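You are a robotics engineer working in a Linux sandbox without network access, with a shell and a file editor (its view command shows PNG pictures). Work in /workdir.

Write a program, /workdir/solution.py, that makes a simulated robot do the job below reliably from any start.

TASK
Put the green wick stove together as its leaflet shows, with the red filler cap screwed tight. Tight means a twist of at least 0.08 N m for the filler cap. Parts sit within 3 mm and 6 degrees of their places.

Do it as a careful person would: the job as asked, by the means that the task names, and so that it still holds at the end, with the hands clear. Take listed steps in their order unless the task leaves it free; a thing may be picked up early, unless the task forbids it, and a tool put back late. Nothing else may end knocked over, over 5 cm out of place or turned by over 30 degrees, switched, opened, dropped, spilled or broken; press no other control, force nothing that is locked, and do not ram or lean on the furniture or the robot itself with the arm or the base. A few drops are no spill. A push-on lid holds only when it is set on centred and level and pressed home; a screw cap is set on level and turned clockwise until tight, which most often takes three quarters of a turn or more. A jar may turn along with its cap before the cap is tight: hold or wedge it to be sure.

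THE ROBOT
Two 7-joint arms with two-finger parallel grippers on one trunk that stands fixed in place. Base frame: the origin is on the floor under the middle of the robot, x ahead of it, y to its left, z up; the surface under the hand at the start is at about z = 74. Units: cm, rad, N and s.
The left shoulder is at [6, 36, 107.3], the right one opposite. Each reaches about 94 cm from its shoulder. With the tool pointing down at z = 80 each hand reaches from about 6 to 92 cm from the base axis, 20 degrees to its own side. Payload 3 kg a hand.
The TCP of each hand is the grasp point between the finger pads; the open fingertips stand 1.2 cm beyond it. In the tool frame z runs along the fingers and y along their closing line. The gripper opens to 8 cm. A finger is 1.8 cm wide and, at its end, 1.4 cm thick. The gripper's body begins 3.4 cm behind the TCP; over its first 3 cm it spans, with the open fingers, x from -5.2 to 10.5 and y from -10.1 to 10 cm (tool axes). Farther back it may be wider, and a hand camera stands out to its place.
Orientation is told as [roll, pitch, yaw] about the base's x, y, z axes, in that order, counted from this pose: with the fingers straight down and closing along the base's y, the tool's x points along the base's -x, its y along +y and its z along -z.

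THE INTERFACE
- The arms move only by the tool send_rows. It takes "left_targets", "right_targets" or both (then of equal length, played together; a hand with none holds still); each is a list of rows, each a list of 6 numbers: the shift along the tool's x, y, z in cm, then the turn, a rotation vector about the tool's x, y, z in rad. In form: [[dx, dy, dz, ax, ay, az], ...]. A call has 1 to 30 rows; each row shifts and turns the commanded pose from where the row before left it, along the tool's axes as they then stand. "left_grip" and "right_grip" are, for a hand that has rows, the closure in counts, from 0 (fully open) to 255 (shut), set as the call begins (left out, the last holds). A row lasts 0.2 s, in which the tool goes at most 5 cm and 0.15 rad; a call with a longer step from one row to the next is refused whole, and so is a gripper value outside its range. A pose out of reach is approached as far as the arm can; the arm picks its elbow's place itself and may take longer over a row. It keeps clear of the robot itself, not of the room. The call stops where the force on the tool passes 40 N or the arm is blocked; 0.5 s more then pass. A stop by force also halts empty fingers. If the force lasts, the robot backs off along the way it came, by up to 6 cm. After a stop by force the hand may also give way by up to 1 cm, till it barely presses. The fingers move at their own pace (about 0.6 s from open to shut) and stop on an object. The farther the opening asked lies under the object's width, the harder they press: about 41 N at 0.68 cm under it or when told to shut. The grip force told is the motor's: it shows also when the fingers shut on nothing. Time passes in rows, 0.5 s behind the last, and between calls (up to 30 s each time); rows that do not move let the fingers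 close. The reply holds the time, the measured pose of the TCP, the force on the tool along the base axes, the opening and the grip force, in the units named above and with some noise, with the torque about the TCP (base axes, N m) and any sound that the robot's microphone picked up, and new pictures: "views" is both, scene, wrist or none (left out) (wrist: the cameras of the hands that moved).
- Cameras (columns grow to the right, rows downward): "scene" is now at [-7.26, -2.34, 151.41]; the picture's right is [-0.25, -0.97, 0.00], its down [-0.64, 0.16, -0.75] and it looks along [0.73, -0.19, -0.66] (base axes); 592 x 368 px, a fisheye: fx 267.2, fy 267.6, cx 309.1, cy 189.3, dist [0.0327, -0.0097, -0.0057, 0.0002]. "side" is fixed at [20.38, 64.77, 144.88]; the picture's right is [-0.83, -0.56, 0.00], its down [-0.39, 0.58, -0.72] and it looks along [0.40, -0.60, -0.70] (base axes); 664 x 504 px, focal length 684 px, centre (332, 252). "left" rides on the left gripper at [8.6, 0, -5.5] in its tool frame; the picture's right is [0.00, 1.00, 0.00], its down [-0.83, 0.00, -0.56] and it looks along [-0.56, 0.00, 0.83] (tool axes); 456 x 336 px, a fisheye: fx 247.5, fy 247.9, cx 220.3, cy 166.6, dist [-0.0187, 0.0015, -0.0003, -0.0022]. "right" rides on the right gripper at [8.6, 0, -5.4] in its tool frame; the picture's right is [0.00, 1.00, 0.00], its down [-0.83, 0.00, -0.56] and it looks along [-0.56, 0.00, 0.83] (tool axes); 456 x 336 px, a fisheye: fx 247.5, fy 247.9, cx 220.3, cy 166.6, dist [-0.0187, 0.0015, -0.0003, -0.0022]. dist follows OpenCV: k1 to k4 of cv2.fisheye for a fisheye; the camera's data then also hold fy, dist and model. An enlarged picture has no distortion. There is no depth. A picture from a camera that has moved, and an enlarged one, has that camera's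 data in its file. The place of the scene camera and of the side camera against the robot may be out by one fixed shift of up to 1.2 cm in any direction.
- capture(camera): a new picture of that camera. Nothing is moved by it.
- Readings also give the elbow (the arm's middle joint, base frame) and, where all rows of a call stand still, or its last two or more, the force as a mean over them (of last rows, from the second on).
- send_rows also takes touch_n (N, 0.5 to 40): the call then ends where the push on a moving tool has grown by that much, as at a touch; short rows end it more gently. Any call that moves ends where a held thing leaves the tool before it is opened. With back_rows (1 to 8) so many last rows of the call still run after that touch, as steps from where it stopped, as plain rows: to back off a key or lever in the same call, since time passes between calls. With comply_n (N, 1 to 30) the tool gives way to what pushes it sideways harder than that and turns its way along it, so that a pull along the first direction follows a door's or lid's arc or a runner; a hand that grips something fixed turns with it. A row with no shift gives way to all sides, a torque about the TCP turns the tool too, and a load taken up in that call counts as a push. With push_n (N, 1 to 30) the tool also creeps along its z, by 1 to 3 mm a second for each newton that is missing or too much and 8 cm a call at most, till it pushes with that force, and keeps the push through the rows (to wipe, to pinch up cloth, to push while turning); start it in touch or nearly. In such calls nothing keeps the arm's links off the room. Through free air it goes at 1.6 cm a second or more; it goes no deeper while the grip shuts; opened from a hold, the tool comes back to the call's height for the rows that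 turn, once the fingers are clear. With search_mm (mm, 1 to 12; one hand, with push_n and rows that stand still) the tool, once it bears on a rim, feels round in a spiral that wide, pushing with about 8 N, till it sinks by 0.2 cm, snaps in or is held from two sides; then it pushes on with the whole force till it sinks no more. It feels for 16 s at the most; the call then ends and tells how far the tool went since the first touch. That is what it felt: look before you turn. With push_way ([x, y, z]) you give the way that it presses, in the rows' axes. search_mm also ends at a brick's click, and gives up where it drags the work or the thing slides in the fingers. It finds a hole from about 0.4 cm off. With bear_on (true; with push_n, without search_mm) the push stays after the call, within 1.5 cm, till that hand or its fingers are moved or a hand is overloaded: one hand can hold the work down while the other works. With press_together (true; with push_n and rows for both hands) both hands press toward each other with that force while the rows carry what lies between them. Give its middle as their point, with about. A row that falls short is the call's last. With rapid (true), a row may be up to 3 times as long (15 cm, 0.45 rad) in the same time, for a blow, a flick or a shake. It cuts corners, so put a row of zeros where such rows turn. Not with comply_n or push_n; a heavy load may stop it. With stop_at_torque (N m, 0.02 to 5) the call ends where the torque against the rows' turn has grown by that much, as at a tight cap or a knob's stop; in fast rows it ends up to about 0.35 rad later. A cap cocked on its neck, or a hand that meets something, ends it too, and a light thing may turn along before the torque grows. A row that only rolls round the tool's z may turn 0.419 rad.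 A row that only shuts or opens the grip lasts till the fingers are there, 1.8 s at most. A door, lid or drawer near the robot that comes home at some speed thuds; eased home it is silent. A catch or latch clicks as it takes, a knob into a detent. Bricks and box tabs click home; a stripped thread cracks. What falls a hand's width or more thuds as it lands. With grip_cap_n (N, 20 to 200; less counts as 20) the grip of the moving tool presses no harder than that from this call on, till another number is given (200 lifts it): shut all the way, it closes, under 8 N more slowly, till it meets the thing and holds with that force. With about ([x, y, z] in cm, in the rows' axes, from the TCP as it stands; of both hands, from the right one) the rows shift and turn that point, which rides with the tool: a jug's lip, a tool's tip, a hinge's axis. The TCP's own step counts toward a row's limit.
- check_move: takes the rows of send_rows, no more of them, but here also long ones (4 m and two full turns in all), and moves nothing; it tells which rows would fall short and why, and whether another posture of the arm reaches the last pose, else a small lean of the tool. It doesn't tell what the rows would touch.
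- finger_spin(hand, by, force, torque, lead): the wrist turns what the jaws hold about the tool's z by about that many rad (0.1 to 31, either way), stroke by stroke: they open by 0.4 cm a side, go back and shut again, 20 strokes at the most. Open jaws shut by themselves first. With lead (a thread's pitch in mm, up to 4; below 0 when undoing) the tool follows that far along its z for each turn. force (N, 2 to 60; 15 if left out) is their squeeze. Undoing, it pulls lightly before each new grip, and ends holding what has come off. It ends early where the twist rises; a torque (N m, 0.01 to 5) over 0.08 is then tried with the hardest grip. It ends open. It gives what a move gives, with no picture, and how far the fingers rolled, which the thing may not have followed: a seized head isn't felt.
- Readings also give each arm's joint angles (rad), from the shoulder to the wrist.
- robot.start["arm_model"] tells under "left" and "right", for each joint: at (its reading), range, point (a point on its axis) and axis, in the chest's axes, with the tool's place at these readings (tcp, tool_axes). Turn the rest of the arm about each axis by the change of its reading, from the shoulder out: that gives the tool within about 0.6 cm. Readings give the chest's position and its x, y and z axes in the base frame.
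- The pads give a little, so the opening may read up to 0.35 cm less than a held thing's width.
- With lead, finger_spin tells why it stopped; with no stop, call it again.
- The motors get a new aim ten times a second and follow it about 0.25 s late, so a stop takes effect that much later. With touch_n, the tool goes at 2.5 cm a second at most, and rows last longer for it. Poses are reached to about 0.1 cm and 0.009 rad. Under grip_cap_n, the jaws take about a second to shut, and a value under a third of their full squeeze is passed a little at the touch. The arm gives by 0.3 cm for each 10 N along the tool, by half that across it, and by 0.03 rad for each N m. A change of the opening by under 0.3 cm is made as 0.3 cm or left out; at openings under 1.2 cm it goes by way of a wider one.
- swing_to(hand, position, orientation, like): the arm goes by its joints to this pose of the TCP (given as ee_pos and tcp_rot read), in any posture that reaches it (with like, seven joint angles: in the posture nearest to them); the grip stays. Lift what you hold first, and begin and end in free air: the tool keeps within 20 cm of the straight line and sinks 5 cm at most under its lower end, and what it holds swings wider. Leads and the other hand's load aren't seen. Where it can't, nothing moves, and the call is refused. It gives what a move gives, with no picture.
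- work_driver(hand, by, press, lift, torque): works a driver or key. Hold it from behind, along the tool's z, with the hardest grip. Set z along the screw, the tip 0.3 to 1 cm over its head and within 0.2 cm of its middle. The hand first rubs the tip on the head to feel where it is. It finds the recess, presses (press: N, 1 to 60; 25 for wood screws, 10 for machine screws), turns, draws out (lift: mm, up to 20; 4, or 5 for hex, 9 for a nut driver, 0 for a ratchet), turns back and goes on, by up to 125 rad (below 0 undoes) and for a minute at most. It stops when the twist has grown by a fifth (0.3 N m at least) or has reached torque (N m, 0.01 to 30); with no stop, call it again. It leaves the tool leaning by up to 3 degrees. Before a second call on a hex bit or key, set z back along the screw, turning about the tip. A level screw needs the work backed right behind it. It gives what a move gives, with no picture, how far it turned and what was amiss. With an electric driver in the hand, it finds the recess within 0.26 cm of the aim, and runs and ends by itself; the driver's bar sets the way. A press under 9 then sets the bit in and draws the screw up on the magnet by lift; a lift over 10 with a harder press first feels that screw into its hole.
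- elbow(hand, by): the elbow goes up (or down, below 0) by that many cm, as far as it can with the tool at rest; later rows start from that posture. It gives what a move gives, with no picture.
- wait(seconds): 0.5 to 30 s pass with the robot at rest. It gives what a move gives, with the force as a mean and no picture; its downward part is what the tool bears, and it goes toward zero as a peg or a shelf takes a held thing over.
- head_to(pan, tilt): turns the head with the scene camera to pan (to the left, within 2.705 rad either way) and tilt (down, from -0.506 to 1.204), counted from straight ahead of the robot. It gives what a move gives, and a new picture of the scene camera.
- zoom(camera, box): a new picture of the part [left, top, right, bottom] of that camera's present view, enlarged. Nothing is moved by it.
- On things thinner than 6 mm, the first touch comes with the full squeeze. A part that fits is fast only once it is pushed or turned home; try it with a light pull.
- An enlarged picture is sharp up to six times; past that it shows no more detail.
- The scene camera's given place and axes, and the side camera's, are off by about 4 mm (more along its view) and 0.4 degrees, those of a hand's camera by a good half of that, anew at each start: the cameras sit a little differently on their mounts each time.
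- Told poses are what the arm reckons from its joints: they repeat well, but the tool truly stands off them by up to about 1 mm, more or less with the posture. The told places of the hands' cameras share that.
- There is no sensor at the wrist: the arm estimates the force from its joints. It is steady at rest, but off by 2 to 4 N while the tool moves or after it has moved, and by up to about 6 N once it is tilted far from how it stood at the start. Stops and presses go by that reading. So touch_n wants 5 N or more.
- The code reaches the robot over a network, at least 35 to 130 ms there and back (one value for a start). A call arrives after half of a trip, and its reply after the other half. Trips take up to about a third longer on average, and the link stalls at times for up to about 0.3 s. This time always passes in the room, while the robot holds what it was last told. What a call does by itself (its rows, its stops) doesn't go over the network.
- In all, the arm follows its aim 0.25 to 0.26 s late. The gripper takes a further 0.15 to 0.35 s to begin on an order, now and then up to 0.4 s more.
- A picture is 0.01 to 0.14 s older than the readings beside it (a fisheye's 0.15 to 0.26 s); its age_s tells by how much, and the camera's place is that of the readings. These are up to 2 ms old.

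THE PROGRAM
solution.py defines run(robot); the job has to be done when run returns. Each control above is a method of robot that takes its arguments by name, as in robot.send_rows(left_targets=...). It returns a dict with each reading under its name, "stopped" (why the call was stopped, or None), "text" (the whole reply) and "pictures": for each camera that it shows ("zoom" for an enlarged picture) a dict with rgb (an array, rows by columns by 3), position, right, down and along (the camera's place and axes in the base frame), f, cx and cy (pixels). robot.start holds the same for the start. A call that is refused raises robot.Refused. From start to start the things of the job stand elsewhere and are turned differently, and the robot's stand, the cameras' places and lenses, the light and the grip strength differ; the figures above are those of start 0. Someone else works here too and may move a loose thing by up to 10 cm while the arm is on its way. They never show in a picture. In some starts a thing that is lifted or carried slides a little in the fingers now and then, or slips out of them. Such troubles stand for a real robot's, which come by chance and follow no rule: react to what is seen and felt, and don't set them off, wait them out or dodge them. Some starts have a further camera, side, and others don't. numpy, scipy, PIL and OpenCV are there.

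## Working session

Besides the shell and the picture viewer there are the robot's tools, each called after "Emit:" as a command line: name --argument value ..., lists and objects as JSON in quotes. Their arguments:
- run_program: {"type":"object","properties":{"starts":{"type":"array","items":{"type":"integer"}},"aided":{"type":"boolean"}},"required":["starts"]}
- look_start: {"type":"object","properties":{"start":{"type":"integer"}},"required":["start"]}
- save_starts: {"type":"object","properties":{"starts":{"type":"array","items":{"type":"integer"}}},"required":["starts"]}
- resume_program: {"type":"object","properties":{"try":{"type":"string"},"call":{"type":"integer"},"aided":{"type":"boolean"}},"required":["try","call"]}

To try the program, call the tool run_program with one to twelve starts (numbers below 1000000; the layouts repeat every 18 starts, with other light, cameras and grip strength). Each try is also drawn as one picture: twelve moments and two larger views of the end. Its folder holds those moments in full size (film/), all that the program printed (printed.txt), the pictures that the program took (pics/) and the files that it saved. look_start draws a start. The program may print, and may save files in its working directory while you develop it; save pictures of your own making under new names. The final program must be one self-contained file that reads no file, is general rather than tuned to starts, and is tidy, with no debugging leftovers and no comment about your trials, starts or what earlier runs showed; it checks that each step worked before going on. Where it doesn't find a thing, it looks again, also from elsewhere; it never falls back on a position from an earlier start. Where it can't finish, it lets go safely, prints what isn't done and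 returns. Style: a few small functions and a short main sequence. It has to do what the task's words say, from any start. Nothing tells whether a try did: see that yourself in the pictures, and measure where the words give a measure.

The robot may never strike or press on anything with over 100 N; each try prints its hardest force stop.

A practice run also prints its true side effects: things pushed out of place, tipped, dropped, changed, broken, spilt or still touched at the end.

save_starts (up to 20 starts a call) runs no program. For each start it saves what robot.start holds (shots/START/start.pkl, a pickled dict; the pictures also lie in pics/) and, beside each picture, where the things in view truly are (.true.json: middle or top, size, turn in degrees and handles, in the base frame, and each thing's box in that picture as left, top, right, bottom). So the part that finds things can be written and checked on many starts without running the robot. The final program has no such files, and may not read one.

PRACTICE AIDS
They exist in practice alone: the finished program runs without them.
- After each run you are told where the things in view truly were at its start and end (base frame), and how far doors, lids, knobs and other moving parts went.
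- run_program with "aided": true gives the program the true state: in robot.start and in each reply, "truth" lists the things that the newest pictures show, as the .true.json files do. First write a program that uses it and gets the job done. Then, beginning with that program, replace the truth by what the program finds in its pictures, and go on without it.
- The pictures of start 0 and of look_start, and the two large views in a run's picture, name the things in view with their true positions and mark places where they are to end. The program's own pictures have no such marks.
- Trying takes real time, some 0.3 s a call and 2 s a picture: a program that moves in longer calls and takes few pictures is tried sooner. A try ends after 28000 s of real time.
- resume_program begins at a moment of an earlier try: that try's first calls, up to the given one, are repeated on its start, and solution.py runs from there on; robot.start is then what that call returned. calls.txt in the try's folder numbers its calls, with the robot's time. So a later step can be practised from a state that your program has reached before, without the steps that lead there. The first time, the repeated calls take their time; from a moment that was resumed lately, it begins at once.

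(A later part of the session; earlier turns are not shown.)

```bash
cd /workdir && ls && wc -l src/*.py && cat mk.sh && cat src/a_geometry.py
```

```text
__pycache__
dev.py
ed.py
geo.py
mk.sh
mont.py
off.py
ov.py
pics
rp.py
runs
shots
sim.py
sm.py
solution.py
src
src_017
src_018
start0
t1.py
t10.py
t11.py
t12.py
t13.py
t14.py
t15.py
t16.py
t17.py
t18.py
t19.py
t2.py
t20.py
t21.py
t22.py
t23.py
t24.py
t3.py
t4.py
t5.py
t6.py
t7.py
t8.py
t9.py
tl.py
vw.py
  303 src/a_geometry.py
  221 src/b_vision.py
  147 src/c_robot.py
  187 src/d_bench.py
  188 src/e_find.py
  303 src/f_work.py
   95 src/z_dev.py
 1444 total
#!/bin/bash
cd /workdir
if [ "$1" = final ]; then cat src/[a-f]_*.py > solution.py; else cat src/[a-z]_*.py > solution.py; fi
python -c "import time;t=time.time();import solution;print('ok',round(time.time()-t,1),{k:len(p.grips) for k,p in solution.PARTS.items()})"
"""Assembles the wick stove in the order of its leaflet.

Every part is known by its shape. Its pose is found by fitting that shape to
the edges in enlarged pictures: on the table, in the hand and on the stove.
Poses are 4 x 4 frames, lengths are in cm, and a part's origin is the middle
of its foot, with z toward its top.
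"""
import functools

import cv2
import numpy as np
from numpy.linalg import inv, norm
from scipy.spatial import cKDTree
from scipy.spatial.transform import Rotation

TABLE = 74.0
BOARD_TOP = TABLE + 0.9
UP = np.array([0.0, 0.0, 1.0])
DOWN = np.diag([-1.0, 1.0, -1.0, 1.0])
THIRDS = np.radians([0, 120, 240])
DICE = np.random.default_rng(0)


class Trouble(Exception):
    """A step did not go as planned."""


# ---------------------------------------------------------------- frames

def frame(at=(0, 0, 0), turn=(0, 0, 0)):
    """The frame (or frames) at a place, turned by a rotation vector."""
    at, turn = np.broadcast_arrays(np.asarray(at, float), np.asarray(turn, float))
    pose = np.zeros(at.shape[:-1] + (4, 4))
    pose[..., :3, :3] = Rotation.from_rotvec(np.array(turn).reshape(-1, 3)).as_matrix().reshape(at.shape + (3,))
    pose[..., :3, 3] = at
    pose[..., 3, 3] = 1
    return pose


def spin(angle):
    return frame(turn=np.multiply.outer(angle, UP))


def pitch(angle):
    return frame(turn=np.multiply.outer(angle, [0, 1, 0]))


def lift(height):
    return frame(np.multiply.outer(height, UP))


def apply(pose, points):
    return points @ pose[..., :3, :3].swapaxes(-1, -2) + pose[..., None, :3, 3]


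def nudge(pose, change, pivot):
    """Shifts a pose and turns it about one of its own points, along the base axes."""
    middle = pose[..., :3, :3] @ pivot + pose[..., :3, 3]
    return frame(middle + change[..., :3], change[..., 3:6]) @ frame(-middle) @ pose


def turn_of(pose):
    return Rotation.from_matrix(pose[..., :3, :3]).as_rotvec()


def tilt_of(pose):
    return np.arccos(np.clip(pose[..., 2, 2], -1, 1))


def place_of(pose):
    return pose[..., :3, 3]


def respin(pose, like, turns):
    """Of the poses that look the same, the one that is turned most like another."""
    options = pose @ spin(turns)
    return options[np.einsum("nij,ij->n", options[:, :3, :3], like[:3, :3]).argmax()]


def unit(vectors):
    return vectors / (norm(vectors, axis=-1, keepdims=True) + 1e-9)


def around(angles, radius=1.0):
    return radius * np.stack([np.cos(angles), np.sin(angles), 0 * angles], -1)


def spaced(start, end, step):
    """Evenly spaced points between two, ends included."""
    return np.linspace(start, end, int(np.ceil(norm(np.subtract(end, start)) / step)) + 1)


# ---------------------------------------------------------------- shapes

class Shape:
    """A body as the wires that show as edges, the solids that hide them, and a cloud of its surface."""

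    def __init__(self, colour, step=0.25):
        self.colour, self.step = colour, step
        self.wires = np.zeros((0, 7))
        self.cloud = np.zeros((0, 3))
        self.cones, self.blocks = [], []

    def middle(self):
        return UP * self.cloud[:, 2].max() / 2

    def sample(self):
        return np.random.default_rng(0).permutation(self.cloud)[:40]

    def radius(self):
        return norm(self.cloud - self.middle, axis=1).max()

    def wire(self, points, tangents, thickness=0.0):
        """An edge; one with a thickness shows as its two flanks."""
        tangents = np.broadcast_to(unit(tangents), points.shape)
        for side in {thickness, -thickness}:
            self.wires = np.r_[self.wires, np.c_[points, tangents, np.full(len(points), side)]]
        return self

    def circle(self, radius, z, thickness=0.0, at=(0, 0, 0)):
        angles = np.linspace(0, 2 * np.pi, int(np.clip(6.3 * radius / self.step, 16, 90)), endpoint=False)
        return self.wire(around(angles, radius) + at + z * UP, around(angles + np.pi / 2), thickness)

    def flanks(self, radius, low, high, at=(0, 0, 0), step=None):
        return self.wire(spaced(low * UP, high * UP, step or self.step) + at, UP, radius)

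    def turned(self, *profile, at=(0, 0, 0)):
        """A surface of revolution through points (radius, z)."""
        for start, end in zip(profile, profile[1:]):
            self.cones.append((*at[:2], *start, *end))
            for radius, z in spaced(start, end, 2 * self.step):
                angles = np.linspace(0, 2 * np.pi, int(3.2 * radius / self.step) + 1, endpoint=False)
                self.cloud = np.r_[self.cloud, around(angles, radius) + at + z * UP]
        return self

    def block(self, low, high, pose=np.eye(4)):
        self.blocks.append((inv(pose), np.array(low, float), np.array(high, float)))
        sides = [spaced(a, b, 2 * self.step) for a, b in zip(low, high)]
        grid = np.stack(np.meshgrid(*sides), -1).reshape(-1, 3)
        outer = (grid == low) | (grid == high)
        self.cloud = np.r_[self.cloud, apply(pose, grid[outer.any(1)])]
        on_edge = outer.sum(1) == 2
        return self.wire(apply(pose, grid[on_edge]), ~outer[on_edge] @ pose[:3, :3].T)

    def outline(self, eye, stride=1):
        """Points and directions of the edges as seen from an eye in the shape's own frame."""
        points, tangents, thickness = np.split(self.wires[::stride], [3, 6], axis=1)
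        sight = eye - points
        sight = sight - (sight * tangents).sum(-1, keepdims=True) * tangents
        sine = np.clip(thickness / (norm(sight, axis=-1, keepdims=True) + 1e-9), -0.99, 0.99)
        sight = unit(sight)
        return points + thickness * (np.sqrt(1 - sine ** 2) * np.cross(tangents, sight) + sine * sight), tangents

    def hides(self, points, eye):
        """Which points lie behind the shape for an eye, all in the shape's own frame."""
        ray = unit(eye - points) + 1e-6
        start = points + 0.12 * ray
        hidden = np.zeros(start.shape[:-1], bool)
        slope = ray[..., 0] / ray[..., 2], ray[..., 1] / ray[..., 2]
        for x, y, r0, z0, r1, z1 in self.cones:
            u, v = (start[..., i] - c + (z0 - start[..., 2]) * slope[i] for i, c in enumerate((x, y)))
            du, dv, dr = (z1 - z0) * slope[0], (z1 - z0) * slope[1], r1 - r0
            a, b = du * du + dv * dv - dr * dr + 1e-12, u * du + v * dv - (r0 - 0.01) * dr
            square = b * b - a * (u * u + v * v - (r0 - 0.01) ** 2)
            for sign in (1, -1):
                along = (sign * np.sqrt(np.abs(square)) - b) / a
                ahead = (z0 + along * (z1 - z0) - start[..., 2]) * ray[..., 2] > 0
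                hidden |= (square > 0) & (along > 0) & (along < 1) & ahead
        for into, low, high in self.blocks:
            origin, way = apply(into, start), ray @ into[:3, :3].T
            a, b = (low + 0.01 - origin) / way, (high - 0.01 - origin) / way
            enter, leave = np.maximum(np.minimum(a, b).max(-1), 0), np.maximum(a, b).min(-1)
            hidden |= (enter < leave) & (leave < norm(eye - start, axis=-1))
        return hidden

    def gaps(self, poses, cloud):
        """The distance from each of the shape's blocks to the nearest point of a cloud, for each pose."""
        gaps = []
        for into, low, high in self.blocks:
            local = apply((frame(-(low + high) / 2) @ into @ inv(poses)).astype(np.float32), cloud.astype(np.float32))
            outside = np.maximum(np.abs(local) - ((high - low) / 2).astype(np.float32), 0)
            gaps.append(np.sqrt(np.einsum("...i,...i", outside, outside).min(-1, initial=400)))
        return np.stack(gaps, -1)


SOCKETS = around(THIRDS, 8.0)
NECK = np.array([-7.4, 0, 0])


def base_shape():
    shape = Shape("green", 0.3).turned((9.55, 0), (9.55, 4.2), (8.9, 4.9), (2, 5), (2, 6.9), (3.4, 6.9), (3.4, 7.2),
                                       (1.1, 7.2), (1.1, 8.4), (0.8, 8.8), (0, 8.8))
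    shape.circle(8.8, 4.33, 0.7).circle(3.4, 7.2).circle(0.8, 8.8)
    for at in SOCKETS:
        shape.turned((1.05, 5), (1.05, 7.2), (0.8, 7.2), (0.62, 7), at=at)
        shape.circle(1.05, 7.2, at=at).circle(0.62, 7, at=at).flanks(1.05, 5.6, 7, at=at)
    return shape.turned((0.95, 5), (0.95, 6.2), (0, 6.2), at=NECK).circle(0.73, 6.27, at=NECK)


def support_shape():
    shape = Shape("dark").turned((5.3, 0), (5.3, 0.6), (7.4, 0.6), (7.4, 0))
    for z in (0, 0.6):
        shape.circle(5.28, z).circle(7.43, z)
    for at, angle in zip(SOCKETS, THIRDS):
        shape.turned((0.45, 0), (0.45, 0.6), (1.2, 0.6), (1.2, 0), at=at)
        shape.circle(1.2, 0, at=at).circle(1.2, 0.6, at=at).circle(0.45, 0.6, at=at)
        shape.block((3.6, -0.3, 0.6), (7.2, 0.3, 2.4), spin(angle + np.pi))
    flat = shape.wires[:, :2]
    joints = (norm(flat, axis=1) < 7.44) & (norm(flat[:, None] - SOCKETS[:, :2], axis=-1).min(1) < 1.21)
    shape.wires = shape.wires[~joints]
    return shape


def tube_shape(colour, radius, height):
    return Shape(colour).turned((radius, 0), (radius, height)).flanks(radius, 0.4, height - 0.4)


@functools.lru_cache(maxsize=None)
def hand_shape(opening):
    """The gripper at an opening, in the tool frame; the first four blocks are its fingers."""
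    shape = Shape("dark", 50)
    for side in (np.eye(4), spin(np.pi)):
        shape.block((-0.9, opening / 2, -0.9), (0.9, opening / 2 + 1.5, 1.2), side)
        shape.block((-1.05, opening / 2, -3.4), (1.05, opening / 2 + 2.7, -0.9), side)
    shape.block((-2.2, -10.2, -4.6), (2.2, 10.2, -3.4)).block((-3.2, -10.2, -10.5), (3.2, 10.2, -4.6))
    shape.block((6, -2.2, -10.5), (10.7, 2.2, -3.4)).block((-5.2, -4, -11), (-3, 4, -5.5))
    return shape.block((-7, -7, -26), (7, 7, -10.5))


BASE = base_shape()
CAP = (Shape("red", 0.12).turned((1.44, 0), (1.44, 1.7), (0, 1.7))
       .circle(1.45, 0.03).circle(1.43, 1.68).flanks(1.45, 0.1, 1.6))
RING = (Shape("brass").turned((5.4, 0), (5.4, 1.1), (5.2, 1.1), (5.2, 0.4), (2.48, 0.4), (2.48, 1.0), (2.3, 1.3), (2.1, 0.4), (1.57, 0.4),
                              (1.57, 2.16), (1.39, 2.4), (1.16, 2.4), (1.16, 0))
        .circle(5.3, 1.0, 0.2).circle(2.48, 1.0).circle(1.57, 2.18).circle(1.16, 2.4))
INNER = (Shape("holes").turned((1.9, 0), (1.9, 8.26), (0, 8.5)).flanks(1.9, 0.4, 7.8)
         .circle(1.9, 0.1, 0.1).circle(1.9, 8.1, 0.1).circle(1.95, 8.26))
OUTER = tube_shape("holes", 2.75, 9.2).circle(2.75, 0.14, 0.12).circle(2.75, 9.1, 0.12)
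SHIELD = tube_shape("blue", 4.81, 10.4).circle(4.8, 0.17, 0.08).circle(4.81, 10.32, 0.14)
LEG = (Shape("rod", 0.12).turned((0.6, 0), (0.6, 14), (0.35, 14), (0.35, 14.7), (0.11, 15.2))
       .flanks(0.6, 0.2, 13.8, step=0.5).circle(0.6, 0).circle(0.6, 14).circle(0.1, 15.2).flanks(0.34, 14.1, 14.7, step=0.06))
SUPPORT = support_shape()
BOARD = Shape("wood", 0.75).block((-12.25, -43, -0.9), (12.25, 43, 0)).block((-10.4, -40.4, 0), (-5.9, -23, 2.8))
LEAFLET = Shape("paper", 0.75).block((0, -21, 0), (0.1, 21, 28.2), frame((-9.65, 0, 0), (0, 0.35, 0)))


# ---------------------------------------------------------------- parts

ROUND = np.radians(np.arange(0, 360, 15))
LEANS = (0, 12, -12, 24, -24, 35, -35, 45, -45)
STEEP_LEANS = (60, -60, 72, -72, 90, -90, 112, -112, 135, -135)


def holds(at, leans=LEANS, backs=(0, 0.3, 0.6), turns=(0,)):
    """Tool poses on a part: leaning about the closing line, and drawn back a little from the grasp point."""
    return [frame(at) @ spin(turn) @ pitch(np.radians(lean)) @ DOWN @ lift(-back)
            for turn in turns for lean in leans for back in backs]


class Part:
    """How a kind of part is gripped and where it belongs, in the frame of the stove's base."""

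    def __init__(self, shape, width, grips, seats, stages, steepest=36, turns=ROUND):
        self.shape, self.width, self.turns = shape, width, turns
        self.seats = frame(np.reshape(seats, (-1, 3)))
        self.stages = stages
        self.steepest = np.radians(steepest)
        self.approach, self.release = min(width + 2.4, 8.0), width + 1.0
        grips = np.array(grips)
        self.grips = grips[hand_shape(self.approach).gaps(grips, shape.cloud).min(-1) > 0.15]
        self.leans = tilt_of(self.grips @ DOWN)
        off = place_of(self.grips) - place_of(grips[0])
        off_middle = np.abs(place_of(self.grips)[:, 2] - shape.middle[2]) / shape.radius
        self.weakness = norm(off[:, :2], axis=1) + np.where(self.leans < 0.8, np.maximum(off[:, 2], 0), off_middle)
        self.bounds = Shape(None, 50).block(shape.cloud.min(0), shape.cloud.max(0))


def side_holds(heights, backs):
    return [hold for height in heights for hold in holds(height * UP, STEEP_LEANS, backs)]


def tube_holds(height):
    by_top = holds((height - 2.0) * UP, backs=(0, 0.5)) + holds((height - 1.3) * UP, backs=(0, 0.6))
    return by_top + side_holds((1.0, height / 2, height - 1.0), (0, 0.7))


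CAP_HOLDS = holds(1.5 * UP, LEANS + STEEP_LEANS[:4]) + side_holds((0.85,), (0.3, 0.6))
LEG_HOLDS = holds(12.4 * UP, backs=(0, 0.5)) + holds(12 * UP, (45, -45), (1.52,)) + side_holds((1, 4, 7, 10, 13), (0.8, 1.5))
PARTS = {
    "filler cap": Part(CAP, 2.8, CAP_HOLDS, NECK + 5 * UP, (2.6,), 1),
    "burner ring": Part(RING, 3.1, holds(2.7 * UP, LEANS[:5]), 7.2 * UP, (3.0,)),
    "inner chimney": Part(INNER, 4.0, tube_holds(8.5), 7.6 * UP, (3.4,)),
    "outer chimney": Part(OUTER, 5.8, tube_holds(9.2), 7.6 * UP, (10.2, 2.0)),
    "heat shield": Part(SHIELD, 0.3, holds((0, 4.8, 10.5), turns=(0, np.pi)), 7.6 * UP, (11.0, 2.0)),
    "pan support": Part(SUPPORT, 0.6, holds((-4.8, 0, 2.15), LEANS[:5], turns=(0, np.pi)), 19 * UP, (2.6,), turns=THIRDS),
}
LEGS = ("first leg", "second leg", "third leg")
PARTS.update(dict.fromkeys(LEGS, Part(LEG, 1.2, LEG_HOLDS, SOCKETS + 5 * UP, (3.8,), 46)))
RACK_HOLES = np.array([[-8.15, y, 0] for y in (-25.9, -31.7, -37.5)])
ORDER = ("filler cap", "burner ring", "inner chimney", "outer chimney", "heat shield", *LEGS, "pan support")
```

```bash
cd /workdir && cat src/b_vision.py src/c_robot.py
```

```text
# ---------------------------------------------------------------- vision

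def ramp(values, low, high):
    return np.clip((values - low) / (high - low), 0, 1)


def blur(image, width):
    return cv2.GaussianBlur(image, (0, 0), width)


class View:
    """An enlarged picture: its camera's pose, what may screen a thing in it, and the share of that thing that should show."""

    def __init__(self, picture, pose, target, tint=(0, 0)):
        self.pose, self.f, self.tint = pose, picture["f"], tint
        self.centre = np.array([picture["cx"], picture["cy"]])
        self.image = blur(picture["rgb"].astype(np.float32), 0.8) + 12
        self.size = np.array(self.image.shape[1::-1])
        self.detail = self.scale(target)
        self.screens, self.share = [], 0.75
        self.maps = {}

    @property
    def eye(self):
        return self.pose[:3, 3]

    def project(self, points):
        local = (points - self.eye) @ self.pose[:3, :3]
        return self.f * local[..., :2] / np.maximum(local[..., 2:], 0.1) + self.centre

    def scale(self, point):
        """Pixels to a cm at a point."""
        return self.f / max((point - self.eye) @ self.pose[:3, 2], 1.0)

    def covers(self, pixels):
        return ((pixels > 2) & (pixels < self.size - 3)).all(-1)

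    def read(self, image, pixels):
        column, row = np.moveaxis(np.clip(np.rint(pixels), 0, self.size - 1).astype(int), -1, 0)
        return image[row, column]

    def tones(self):
        """Red and blue against green, and brightness against the picture's own, as logarithms."""
        red, green, blue = np.moveaxis(np.log(blur(self.image, np.clip(0.05 * self.detail, 0.5, 2))), -1, 0)
        return red - green - self.tint[0], blue - green - self.tint[1], green - np.median(green)

    def colour(self, name):
        """How much each pixel looks like a material."""
        warm, cool, light = self.tones()
        plain = ramp(np.abs(warm - 0.03) + np.abs(cool + 0.04), 0.3, 0.14)
        if name == "holes":
            dot = 0.08 * self.detail
            smooth = np.log(blur(self.image[..., 1], dot))
            xx, xy, yy = (cv2.Sobel(smooth, -1, 2 - k, k, scale=dot ** 2) for k in range(3))
            dots = ramp(np.sqrt(np.abs(xx * yy - xy * xy)), 0.015, 0.06)
            return ramp(blur(dots, 4 * dot), 0.1, 0.5) * ramp(cool, -0.6, -0.4)
        if name == "rod":
            wide, narrow = (cv2.morphologyEx(plain, cv2.MORPH_OPEN, np.ones((int(width * self.detail) | 1,) * 2)) for width in (2.5, 0.5))
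            return np.maximum(0.3 * plain, narrow - wide)
        return {"red": ramp(warm, 0.5, 0.7), "green": ramp(-warm, 0.15, 0.3) * ramp(-cool, 0.08, 0.2),
                "brass": ramp(-cool, 0.55, 0.75),
                "blue": np.maximum(ramp(cool, 0.15, 0.35), 0.6 * ramp(cool, -0.1, 0.02) * ramp(-light, 0.4, 0.7)),
                "dark": plain * ramp(-light, 0.3, 0.55), "paper": plain * ramp(light, -0.1, 0.15),
                "wood": ramp(warm, 0.03, 0.13) * ramp(-cool, 0.12, 0.24)}[name]

    def grain(self, width):
        """The direction of the edges near each pixel, as a vector at twice their normal's angle."""
        across, down = (cv2.Sobel(self.image, -1, *way, scale=0.125) / self.image for way in ((1, 0), (0, 1)))
        field = np.dstack([(across ** 2 - down ** 2).sum(-1), 2 * (across * down).sum(-1)])
        field /= (across ** 2 + down ** 2).sum(-1, keepdims=True) + 0.025 ** 2
        return blur(field, width) * (1 + 0.6 * width)

    def nearest_edge(self, pixels, normals, reach):
        """How far along each normal the nearest clear edge lies, in pixels, and how clear it is."""
        offsets = np.arange(-np.ceil(reach) - 2, np.ceil(reach) + 2.1, 0.5)
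        probes = (pixels[:, None] + offsets[:, None] * normals[:, None]).astype(np.float32)
        aside = (normals[:, None, ::-1] * [0.75, -0.75]).astype(np.float32)
        one, two = (cv2.remap(self.image, probes + shift, None, cv2.INTER_LINEAR, borderMode=cv2.BORDER_REPLICATE)
                    for shift in (aside, -aside))
        step = norm((one + two)[:, 2:] - (one + two)[:, :-2], axis=-1) / 2
        contrast = np.maximum(step - norm(one - two, axis=-1)[:, 1:-1], 0) / one[:, 1:-1].mean(-1)
        clear = np.tanh(contrast[:, 1:-1] / 0.04)
        before, here, after, offsets = step[:, :-2], step[:, 1:-1], step[:, 2:], offsets[2:-2]
        merit = (here > before) * (here >= after) * clear * np.exp(-(offsets / reach) ** 2)
        peak = np.arange(len(pixels)), merit.argmax(1)
        vertex = (before - after)[peak] / ((before - 2 * here + after)[peak] - 1e-9) / 4
        return offsets[peak[1]] + np.clip(vertex, -0.5, 0.5), clear[peak] * (merit[peak] > 0)

    def map(self, make, *args):
        if (make, args) not in self.maps:
            self.maps[make, args] = make(self, *args)
        return self.maps[make, args]


def edges(shape, pose, view, stride=1, screens=()):
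    """The shape's edges in a view: points in its own frame, pixels, normals, and which of them show."""
    eye = apply(inv(pose), view.eye[None])
    points, tangents = shape.outline(eye, stride)
    world = apply(pose, points)
    pixels = view.project(world)
    along = unit(view.project(apply(pose, points + 0.01 * tangents)) - pixels)
    shown = ~shape.hides(points, eye)
    sight = spaced(view.eye, world.mean(0), 2.0) if screens else None
    for other, place in screens:
        if norm(sight - apply(place, other.middle[None]), axis=1).min() < other.radius + shape.radius:
            shown &= ~other.hides(apply(inv(place), world), apply(inv(place), view.eye[None]))
    return points, pixels, along[..., ::-1] * [1, -1], shown


def filled(shape, poses, views):
    """How much of the shape's area has its colour, for each pose."""
    cloud = apply(poses, shape.sample)
    total = count = 0
    for view in views:
        pixels = view.project(cloud)
        inside = view.covers(pixels)
        total += (view.read(view.map(View.colour, shape.colour), pixels) * inside).sum(-1)
        count += inside.sum(-1)
    return total / np.maximum(count, 30)


def likeness(shape, poses, views, slack, screened=False):
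    """How well the run of the edges agrees with each pose, to within a slack in cm."""
    total = count = 0
    stride = len(shape.wires) // 150 + 1
    for view in views:
        _, pixels, normals, shown = edges(shape, poses, view, stride, view.screens if screened else ())
        grain = view.read(view.map(View.grain, max(round(slack * view.detail), 1)), pixels)
        x, y = normals[..., 0], normals[..., 1]
        inside = shown & view.covers(pixels)
        total += (np.tanh(grain[..., 0] * (x * x - y * y) + grain[..., 1] * 2 * x * y) * inside).sum(-1)
        count += inside.sum(-1)
    return total / np.maximum(count, 0.7 * shown.sum(-1) + 1)


def exposed(shape, pose, views):
    """The share of the shape's edges that other things leave open to view."""
    return np.mean([edges(shape, pose, view, 2, view.screens)[3].sum() / (edges(shape, pose, view, 2)[3].sum() + 1) for view in views])


def refine(shape, views, place, doubt, reaches=(0.25, 0.18, 0.12, 0.08, 0.06, 0.05)):
    """Fits the unknowns of place(unknowns, view) to the edges; gives them and the share of edges that agree."""
    doubt = np.array(doubt, float)
    unknowns = np.zeros(len(doubt))
    for reach in reaches:
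        slopes, misses, clearness, widths = [], [], [], []
        for view in views:
            poses = place(unknowns + 1e-4 * np.eye(len(doubt) + 1, len(doubt), -1), view)
            points, pixels, normals, shown = edges(shape, poses[0], view, 1, view.screens)
            shown &= view.covers(pixels)
            if shown.any():
                width = max(reach * view.scale(apply(poses[0], points[shown]).mean(0)), 1.5)
                miss, clear = view.nearest_edge(pixels[shown], normals[shown], width)
                moved = view.project(apply(poses[1:], points[shown])) - pixels[shown]
                slopes.append((moved * normals[shown]).sum(-1).T / 1e-4)
                misses.append(miss), clearness.append(clear), widths.append(np.full(len(miss), width))
        if sum(map(len, misses)) < 20:
            return unknowns, 0.0
        slope, miss, clear, width = map(np.concatenate, (slopes, misses, clearness, widths))
        change = np.zeros(len(doubt))
        for tight in (1.0, 0.5, 0.35):
            weight = 0.3 * clear / (1 + ((miss - slope @ change) / (tight * width)) ** 2)
            change = np.linalg.solve(slope.T * weight @ slope + np.diag(doubt ** -2),
                                     slope.T @ (weight * miss) - unknowns / doubt ** 2)
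        unknowns += change
    return unknowns, float(np.mean(clear * np.exp(-((miss - slope @ change) / width) ** 2)))


def settle(shape, views, pose, doubt):
    """Gives (merit, pose) for the pose near a given one that fits the edges best."""
    change, agreed = refine(shape, views, lambda unknowns, view: nudge(pose, unknowns, shape.middle), doubt)
    pose = nudge(pose, change, shape.middle)
    coloured = min(0.4 + 3 * filled(shape, pose, views), 1)
    in_sight = min(exposed(shape, pose, views) / views[-1].share, 1) ** 2
    return coloured * in_sight * (agreed + likeness(shape, pose, views, 0.1, True)) / 2, pose


def merit_of(fit):
    return fit[0]


def distinct(shape, poses, scores, count):
    """The best poses that are not near copies of one another."""
    marks = apply(poses, shape.middle + np.outer([-4, 4], UP)).reshape(-1, 6)
    scores, chosen = scores.copy(), []
    while len(chosen) < count and scores.max() > -np.inf:
        chosen.append(scores.argmax())
        scores[norm(marks - marks[chosen[-1]], axis=1) < 2.0] = -np.inf
    return poses[chosen]


def in_batches(function, items, size):
    return np.concatenate([function(items[k:k + size]) for k in range(0, len(items), size)])


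def search(shape, views, poses, doubt, count=4):
    """Improves the likeliest of many guesses; gives (merit, pose) for the best."""
    def merit(poses, slack):
        return likeness(shape, poses, views, slack) + 0.5 * filled(shape, poses, views)

    poses = poses[np.argsort(-in_batches(lambda batch: filled(shape, batch, views), poses, 2000))[:2500]]
    poses = distinct(shape, poses, in_batches(lambda batch: merit(batch, 0.4), poses, 300), 3 * count)
    for slack in (0.4, 0.3, 0.2, 0.15, 0.1):
        changes = DICE.normal(size=(len(poses), 60, 6)) * np.minimum(doubt, [1, 1, 1, 0.2, 0.2, 0.2]) * slack * 1.3
        changes[:, 0] = 0
        brood = nudge(poses[:, None], changes, shape.middle)
        scores = merit(brood, slack)
        poses = distinct(shape, brood[np.arange(len(poses)), scores.argmax(1)], scores.max(1), max(len(poses) - 2, count))
    fits = [settle(shape, views, pose, doubt) for pose in poses]
    return max(fits, key=merit_of)


def refit(shape, views, pose, guesses, doubt, heights=()):
    """Gives (merit, pose) for the fit at a believed pose, unless a guess or another height is clearly better."""
    near = max(settle(shape, views, pose, doubt), search(shape, views, pose[None], np.multiply(doubt, 0.6), 1), key=merit_of)
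    others = [settle(shape, views, lift(height) @ pose, doubt) for height in heights]
    far = max([search(shape, views, guesses.reshape(-1, 4, 4), doubt, 3), *others], key=merit_of)
    apart = norm(apply(near[1], shape.sample) - apply(far[1], shape.sample), axis=1).max()
    return far if far[0] > near[0] + 0.08 * min(apart / 0.6, 1) else near


# ---------------------------------------------------------------- the robot

def camera_pose(picture):
    pose = frame(picture["position"])
    pose[:3, :3] = Rotation.from_matrix(np.array([picture[axis] for axis in ("right", "down", "along")]).T).as_matrix()
    return pose


class Link:
    """The robot, with its newest readings."""

    def __init__(self, robot):
        self.robot, self.readings = robot, dict(robot.start)

    def call(self, control, **arguments):
        try:
            reply = getattr(self.robot, control)(**arguments)
        except self.robot.Refused as refusal:
            raise Trouble(f"{control} was refused: {refusal}") from refusal
        self.readings.update(reply)
        return reply


class Camera:
    """A fisheye camera, with what has been learnt of its mount and its colour cast."""

    def __init__(self, link, name):
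        self.link, self.name = link, name
        self.lens = link.robot.start["pictures"][name]
        self.error, self.tint = np.eye(4), np.zeros(2)

    def enlarge(self, pose, points, margin):
        """A view of some points and a margin in cm about them, the camera being at a pose."""
        lens, local = self.lens, apply(inv(pose @ self.error), points)
        angle = np.arctan2(norm(local[:, :2], axis=1), local[:, 2])
        bent = angle * np.polyval([*lens["dist"][::-1], 1], np.minimum(angle, 1.2) ** 2)
        pixels = lens["f"] * bent[:, None] * unit(local[:, :2]) + [lens["cx"], lens["cy"]]
        border = lens["f"] * margin / norm(local, axis=1, keepdims=True)
        size = lens["rgb"].shape[1::-1]
        low, high = np.clip((pixels - border).min(0), 0, size), np.clip((pixels + border).max(0), 0, size)
        if (high - low).min() < 12:
            raise Trouble("the place to look at is out of view")
        picture = self.link.call("zoom", camera=self.name, box=[*low.tolist(), *high.tolist()])["pictures"]["zoom"]
        return View(picture, camera_pose(picture) @ self.error, points.mean(0), self.tint)


class Arm:
    """One arm: what it can reach, and its moves."""

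    def __init__(self, link, side):
        self.link, self.side = link, side
        self.sign = 1 if side == "left" else -1
        self.shoulder = np.array([6.0, 36.0 * self.sign, 107.3])
        self.rest = frame((36, 50 * self.sign, 112)) @ DOWN
        self.camera = Camera(link, side)
        self.mount = inv(self.pose) @ camera_pose(self.camera.lens)
        self.holding = self.held = self.source = None

    def reading(self, name):
        return self.link.readings[f"{self.side}_{name}"]

    @property
    def pose(self):
        return frame(self.reading("ee_pos"), Rotation.from_euler("xyz", self.reading("tcp_rot")).as_rotvec()) @ DOWN

    @property
    def hand(self):
        return hand_shape(round(max(self.reading("opening"), 0.0), 1))

    @property
    def grips(self):
        """Whether the fingers press on something as wide as the part that they should hold."""
        width = PARTS[self.holding].width
        return self.reading("finger_force") > 4 and abs(self.reading("opening") - width) < max(0.5 * min(width, 1), 0.17)

    def wrist(self, poses):
        """Where the middle of the wrist stands for tool poses."""
        axis = poses[..., :3, 2]
        flange = place_of(poses) - 20.7 * axis
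        outward = flange - self.shoulder
        return flange - 8.8 * unit(outward - (outward * axis).sum(-1, keepdims=True) * axis)

    def angles(self, poses):
        """The tool's lean, the wrist's turn from the middle of its range, and the heading that goes with that."""
        lean = unit(np.cross(poses[..., :3, 2], UP)) * tilt_of(poses @ DOWN)[..., None]
        level = frame(turn=-lean) @ poses @ DOWN
        outward = place_of(poses) - self.shoulder
        middle = np.arctan2(outward[..., 1], outward[..., 0]) - self.sign * np.pi / 4
        wound = (np.arctan2(level[..., 1, 0], level[..., 0, 0]) - middle + np.pi) % (2 * np.pi) - np.pi
        return lean, wound, middle + wound

    def strain(self, poses, rise=0.0):
        """What tool poses cost the arm if it must also rise from them; infinite where it can't take them."""
        lean, wound, _ = self.angles(poses)
        lean = norm(lean, axis=-1)
        stretch = np.array([norm(self.wrist(lift(up) @ poses) - self.shoulder, axis=-1) for up in (0.0, rise)])
        cost = 1.5 * lean + 0.04 * wound ** 2 + 0.12 * np.maximum(stretch.max(0) - 66, 0)
        fits = (lean < 0.86) & (np.abs(wound) < 2.6) & (stretch.max(0) < 71) & (stretch.min(0) > 22)
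        return np.where(fits, cost, np.inf)

    def path(self, start, end, step=4.0, turn=0.13):
        """Tool poses along the straight way between two, turning within the wrist's range."""
        lean, _, heading = self.angles(np.array([start, end]))
        swing = norm(lean[1] - lean[0]) + abs(heading[1] - heading[0])
        count = int(max(norm(place_of(end) - place_of(start)) / step, swing / turn)) + 2
        place, lean, heading = (np.linspace(*ends, count) for ends in ((place_of(start), place_of(end)), lean, heading))
        return frame(place, lean) @ spin(heading) @ DOWN

    def rows(self, poses):
        steps = inv(poses[:-1]) @ poses[1:]
        return np.c_[place_of(steps), turn_of(steps)].tolist()

    def can_pass(self, poses):
        """Whether the robot reckons that the tool can go through these poses."""
        legs = [self.path(start, end, 200, 1.2)[1:] for start, end in zip([self.pose, *poses], poses)]
        reply = self.link.call("check_move", **{f"{self.side}_targets": self.rows(np.concatenate([[self.pose], *legs]))})
        return "fall short" not in reply["text"]

    def drive(self, target, step=4.0, **options):
        """Moves toward a pose; gives why the arm stopped early, if it did."""
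        rows = self.rows(self.path(self.pose, target, step))
        for first in range(0, len(rows), 30):
            stopped = self.link.call("send_rows", **{f"{self.side}_targets": rows[first:first + 30]}, **options)["stopped"]
            if stopped:
                return stopped
        return None

    def move(self, target, step=4.0):
        stopped = self.drive(target, step)
        miss = inv(target) @ self.pose
        if stopped or norm(place_of(miss)) > 0.8 or norm(turn_of(miss)) > 0.06:
            raise Trouble(f"the {self.side} hand did not get there: {stopped or 'out of reach'}")

    def feel(self, target, step=0.25):
        """Creeps toward a pose; tells whether it touched something on the way."""
        return bool(self.drive(target, step, touch_n=6))

    def tuck_elbow(self):
        """At rest, brings the elbow back over the shoulder, out of the head camera's way."""
        self.link.call("swing_to", hand=self.side, position=place_of(self.rest).tolist(), orientation=[0, 0, 0],
                       like=[-0.44 * self.sign, -0.72, 0, 2.6, 0, 1.26, -0.44 * self.sign])

    def grip(self, opening):
        counts = int(np.clip(round(255 * (1 - opening / 8)), 0, 255))
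        self.link.call("send_rows", **{f"{self.side}_targets": [[0] * 6], f"{self.side}_grip": counts})
```

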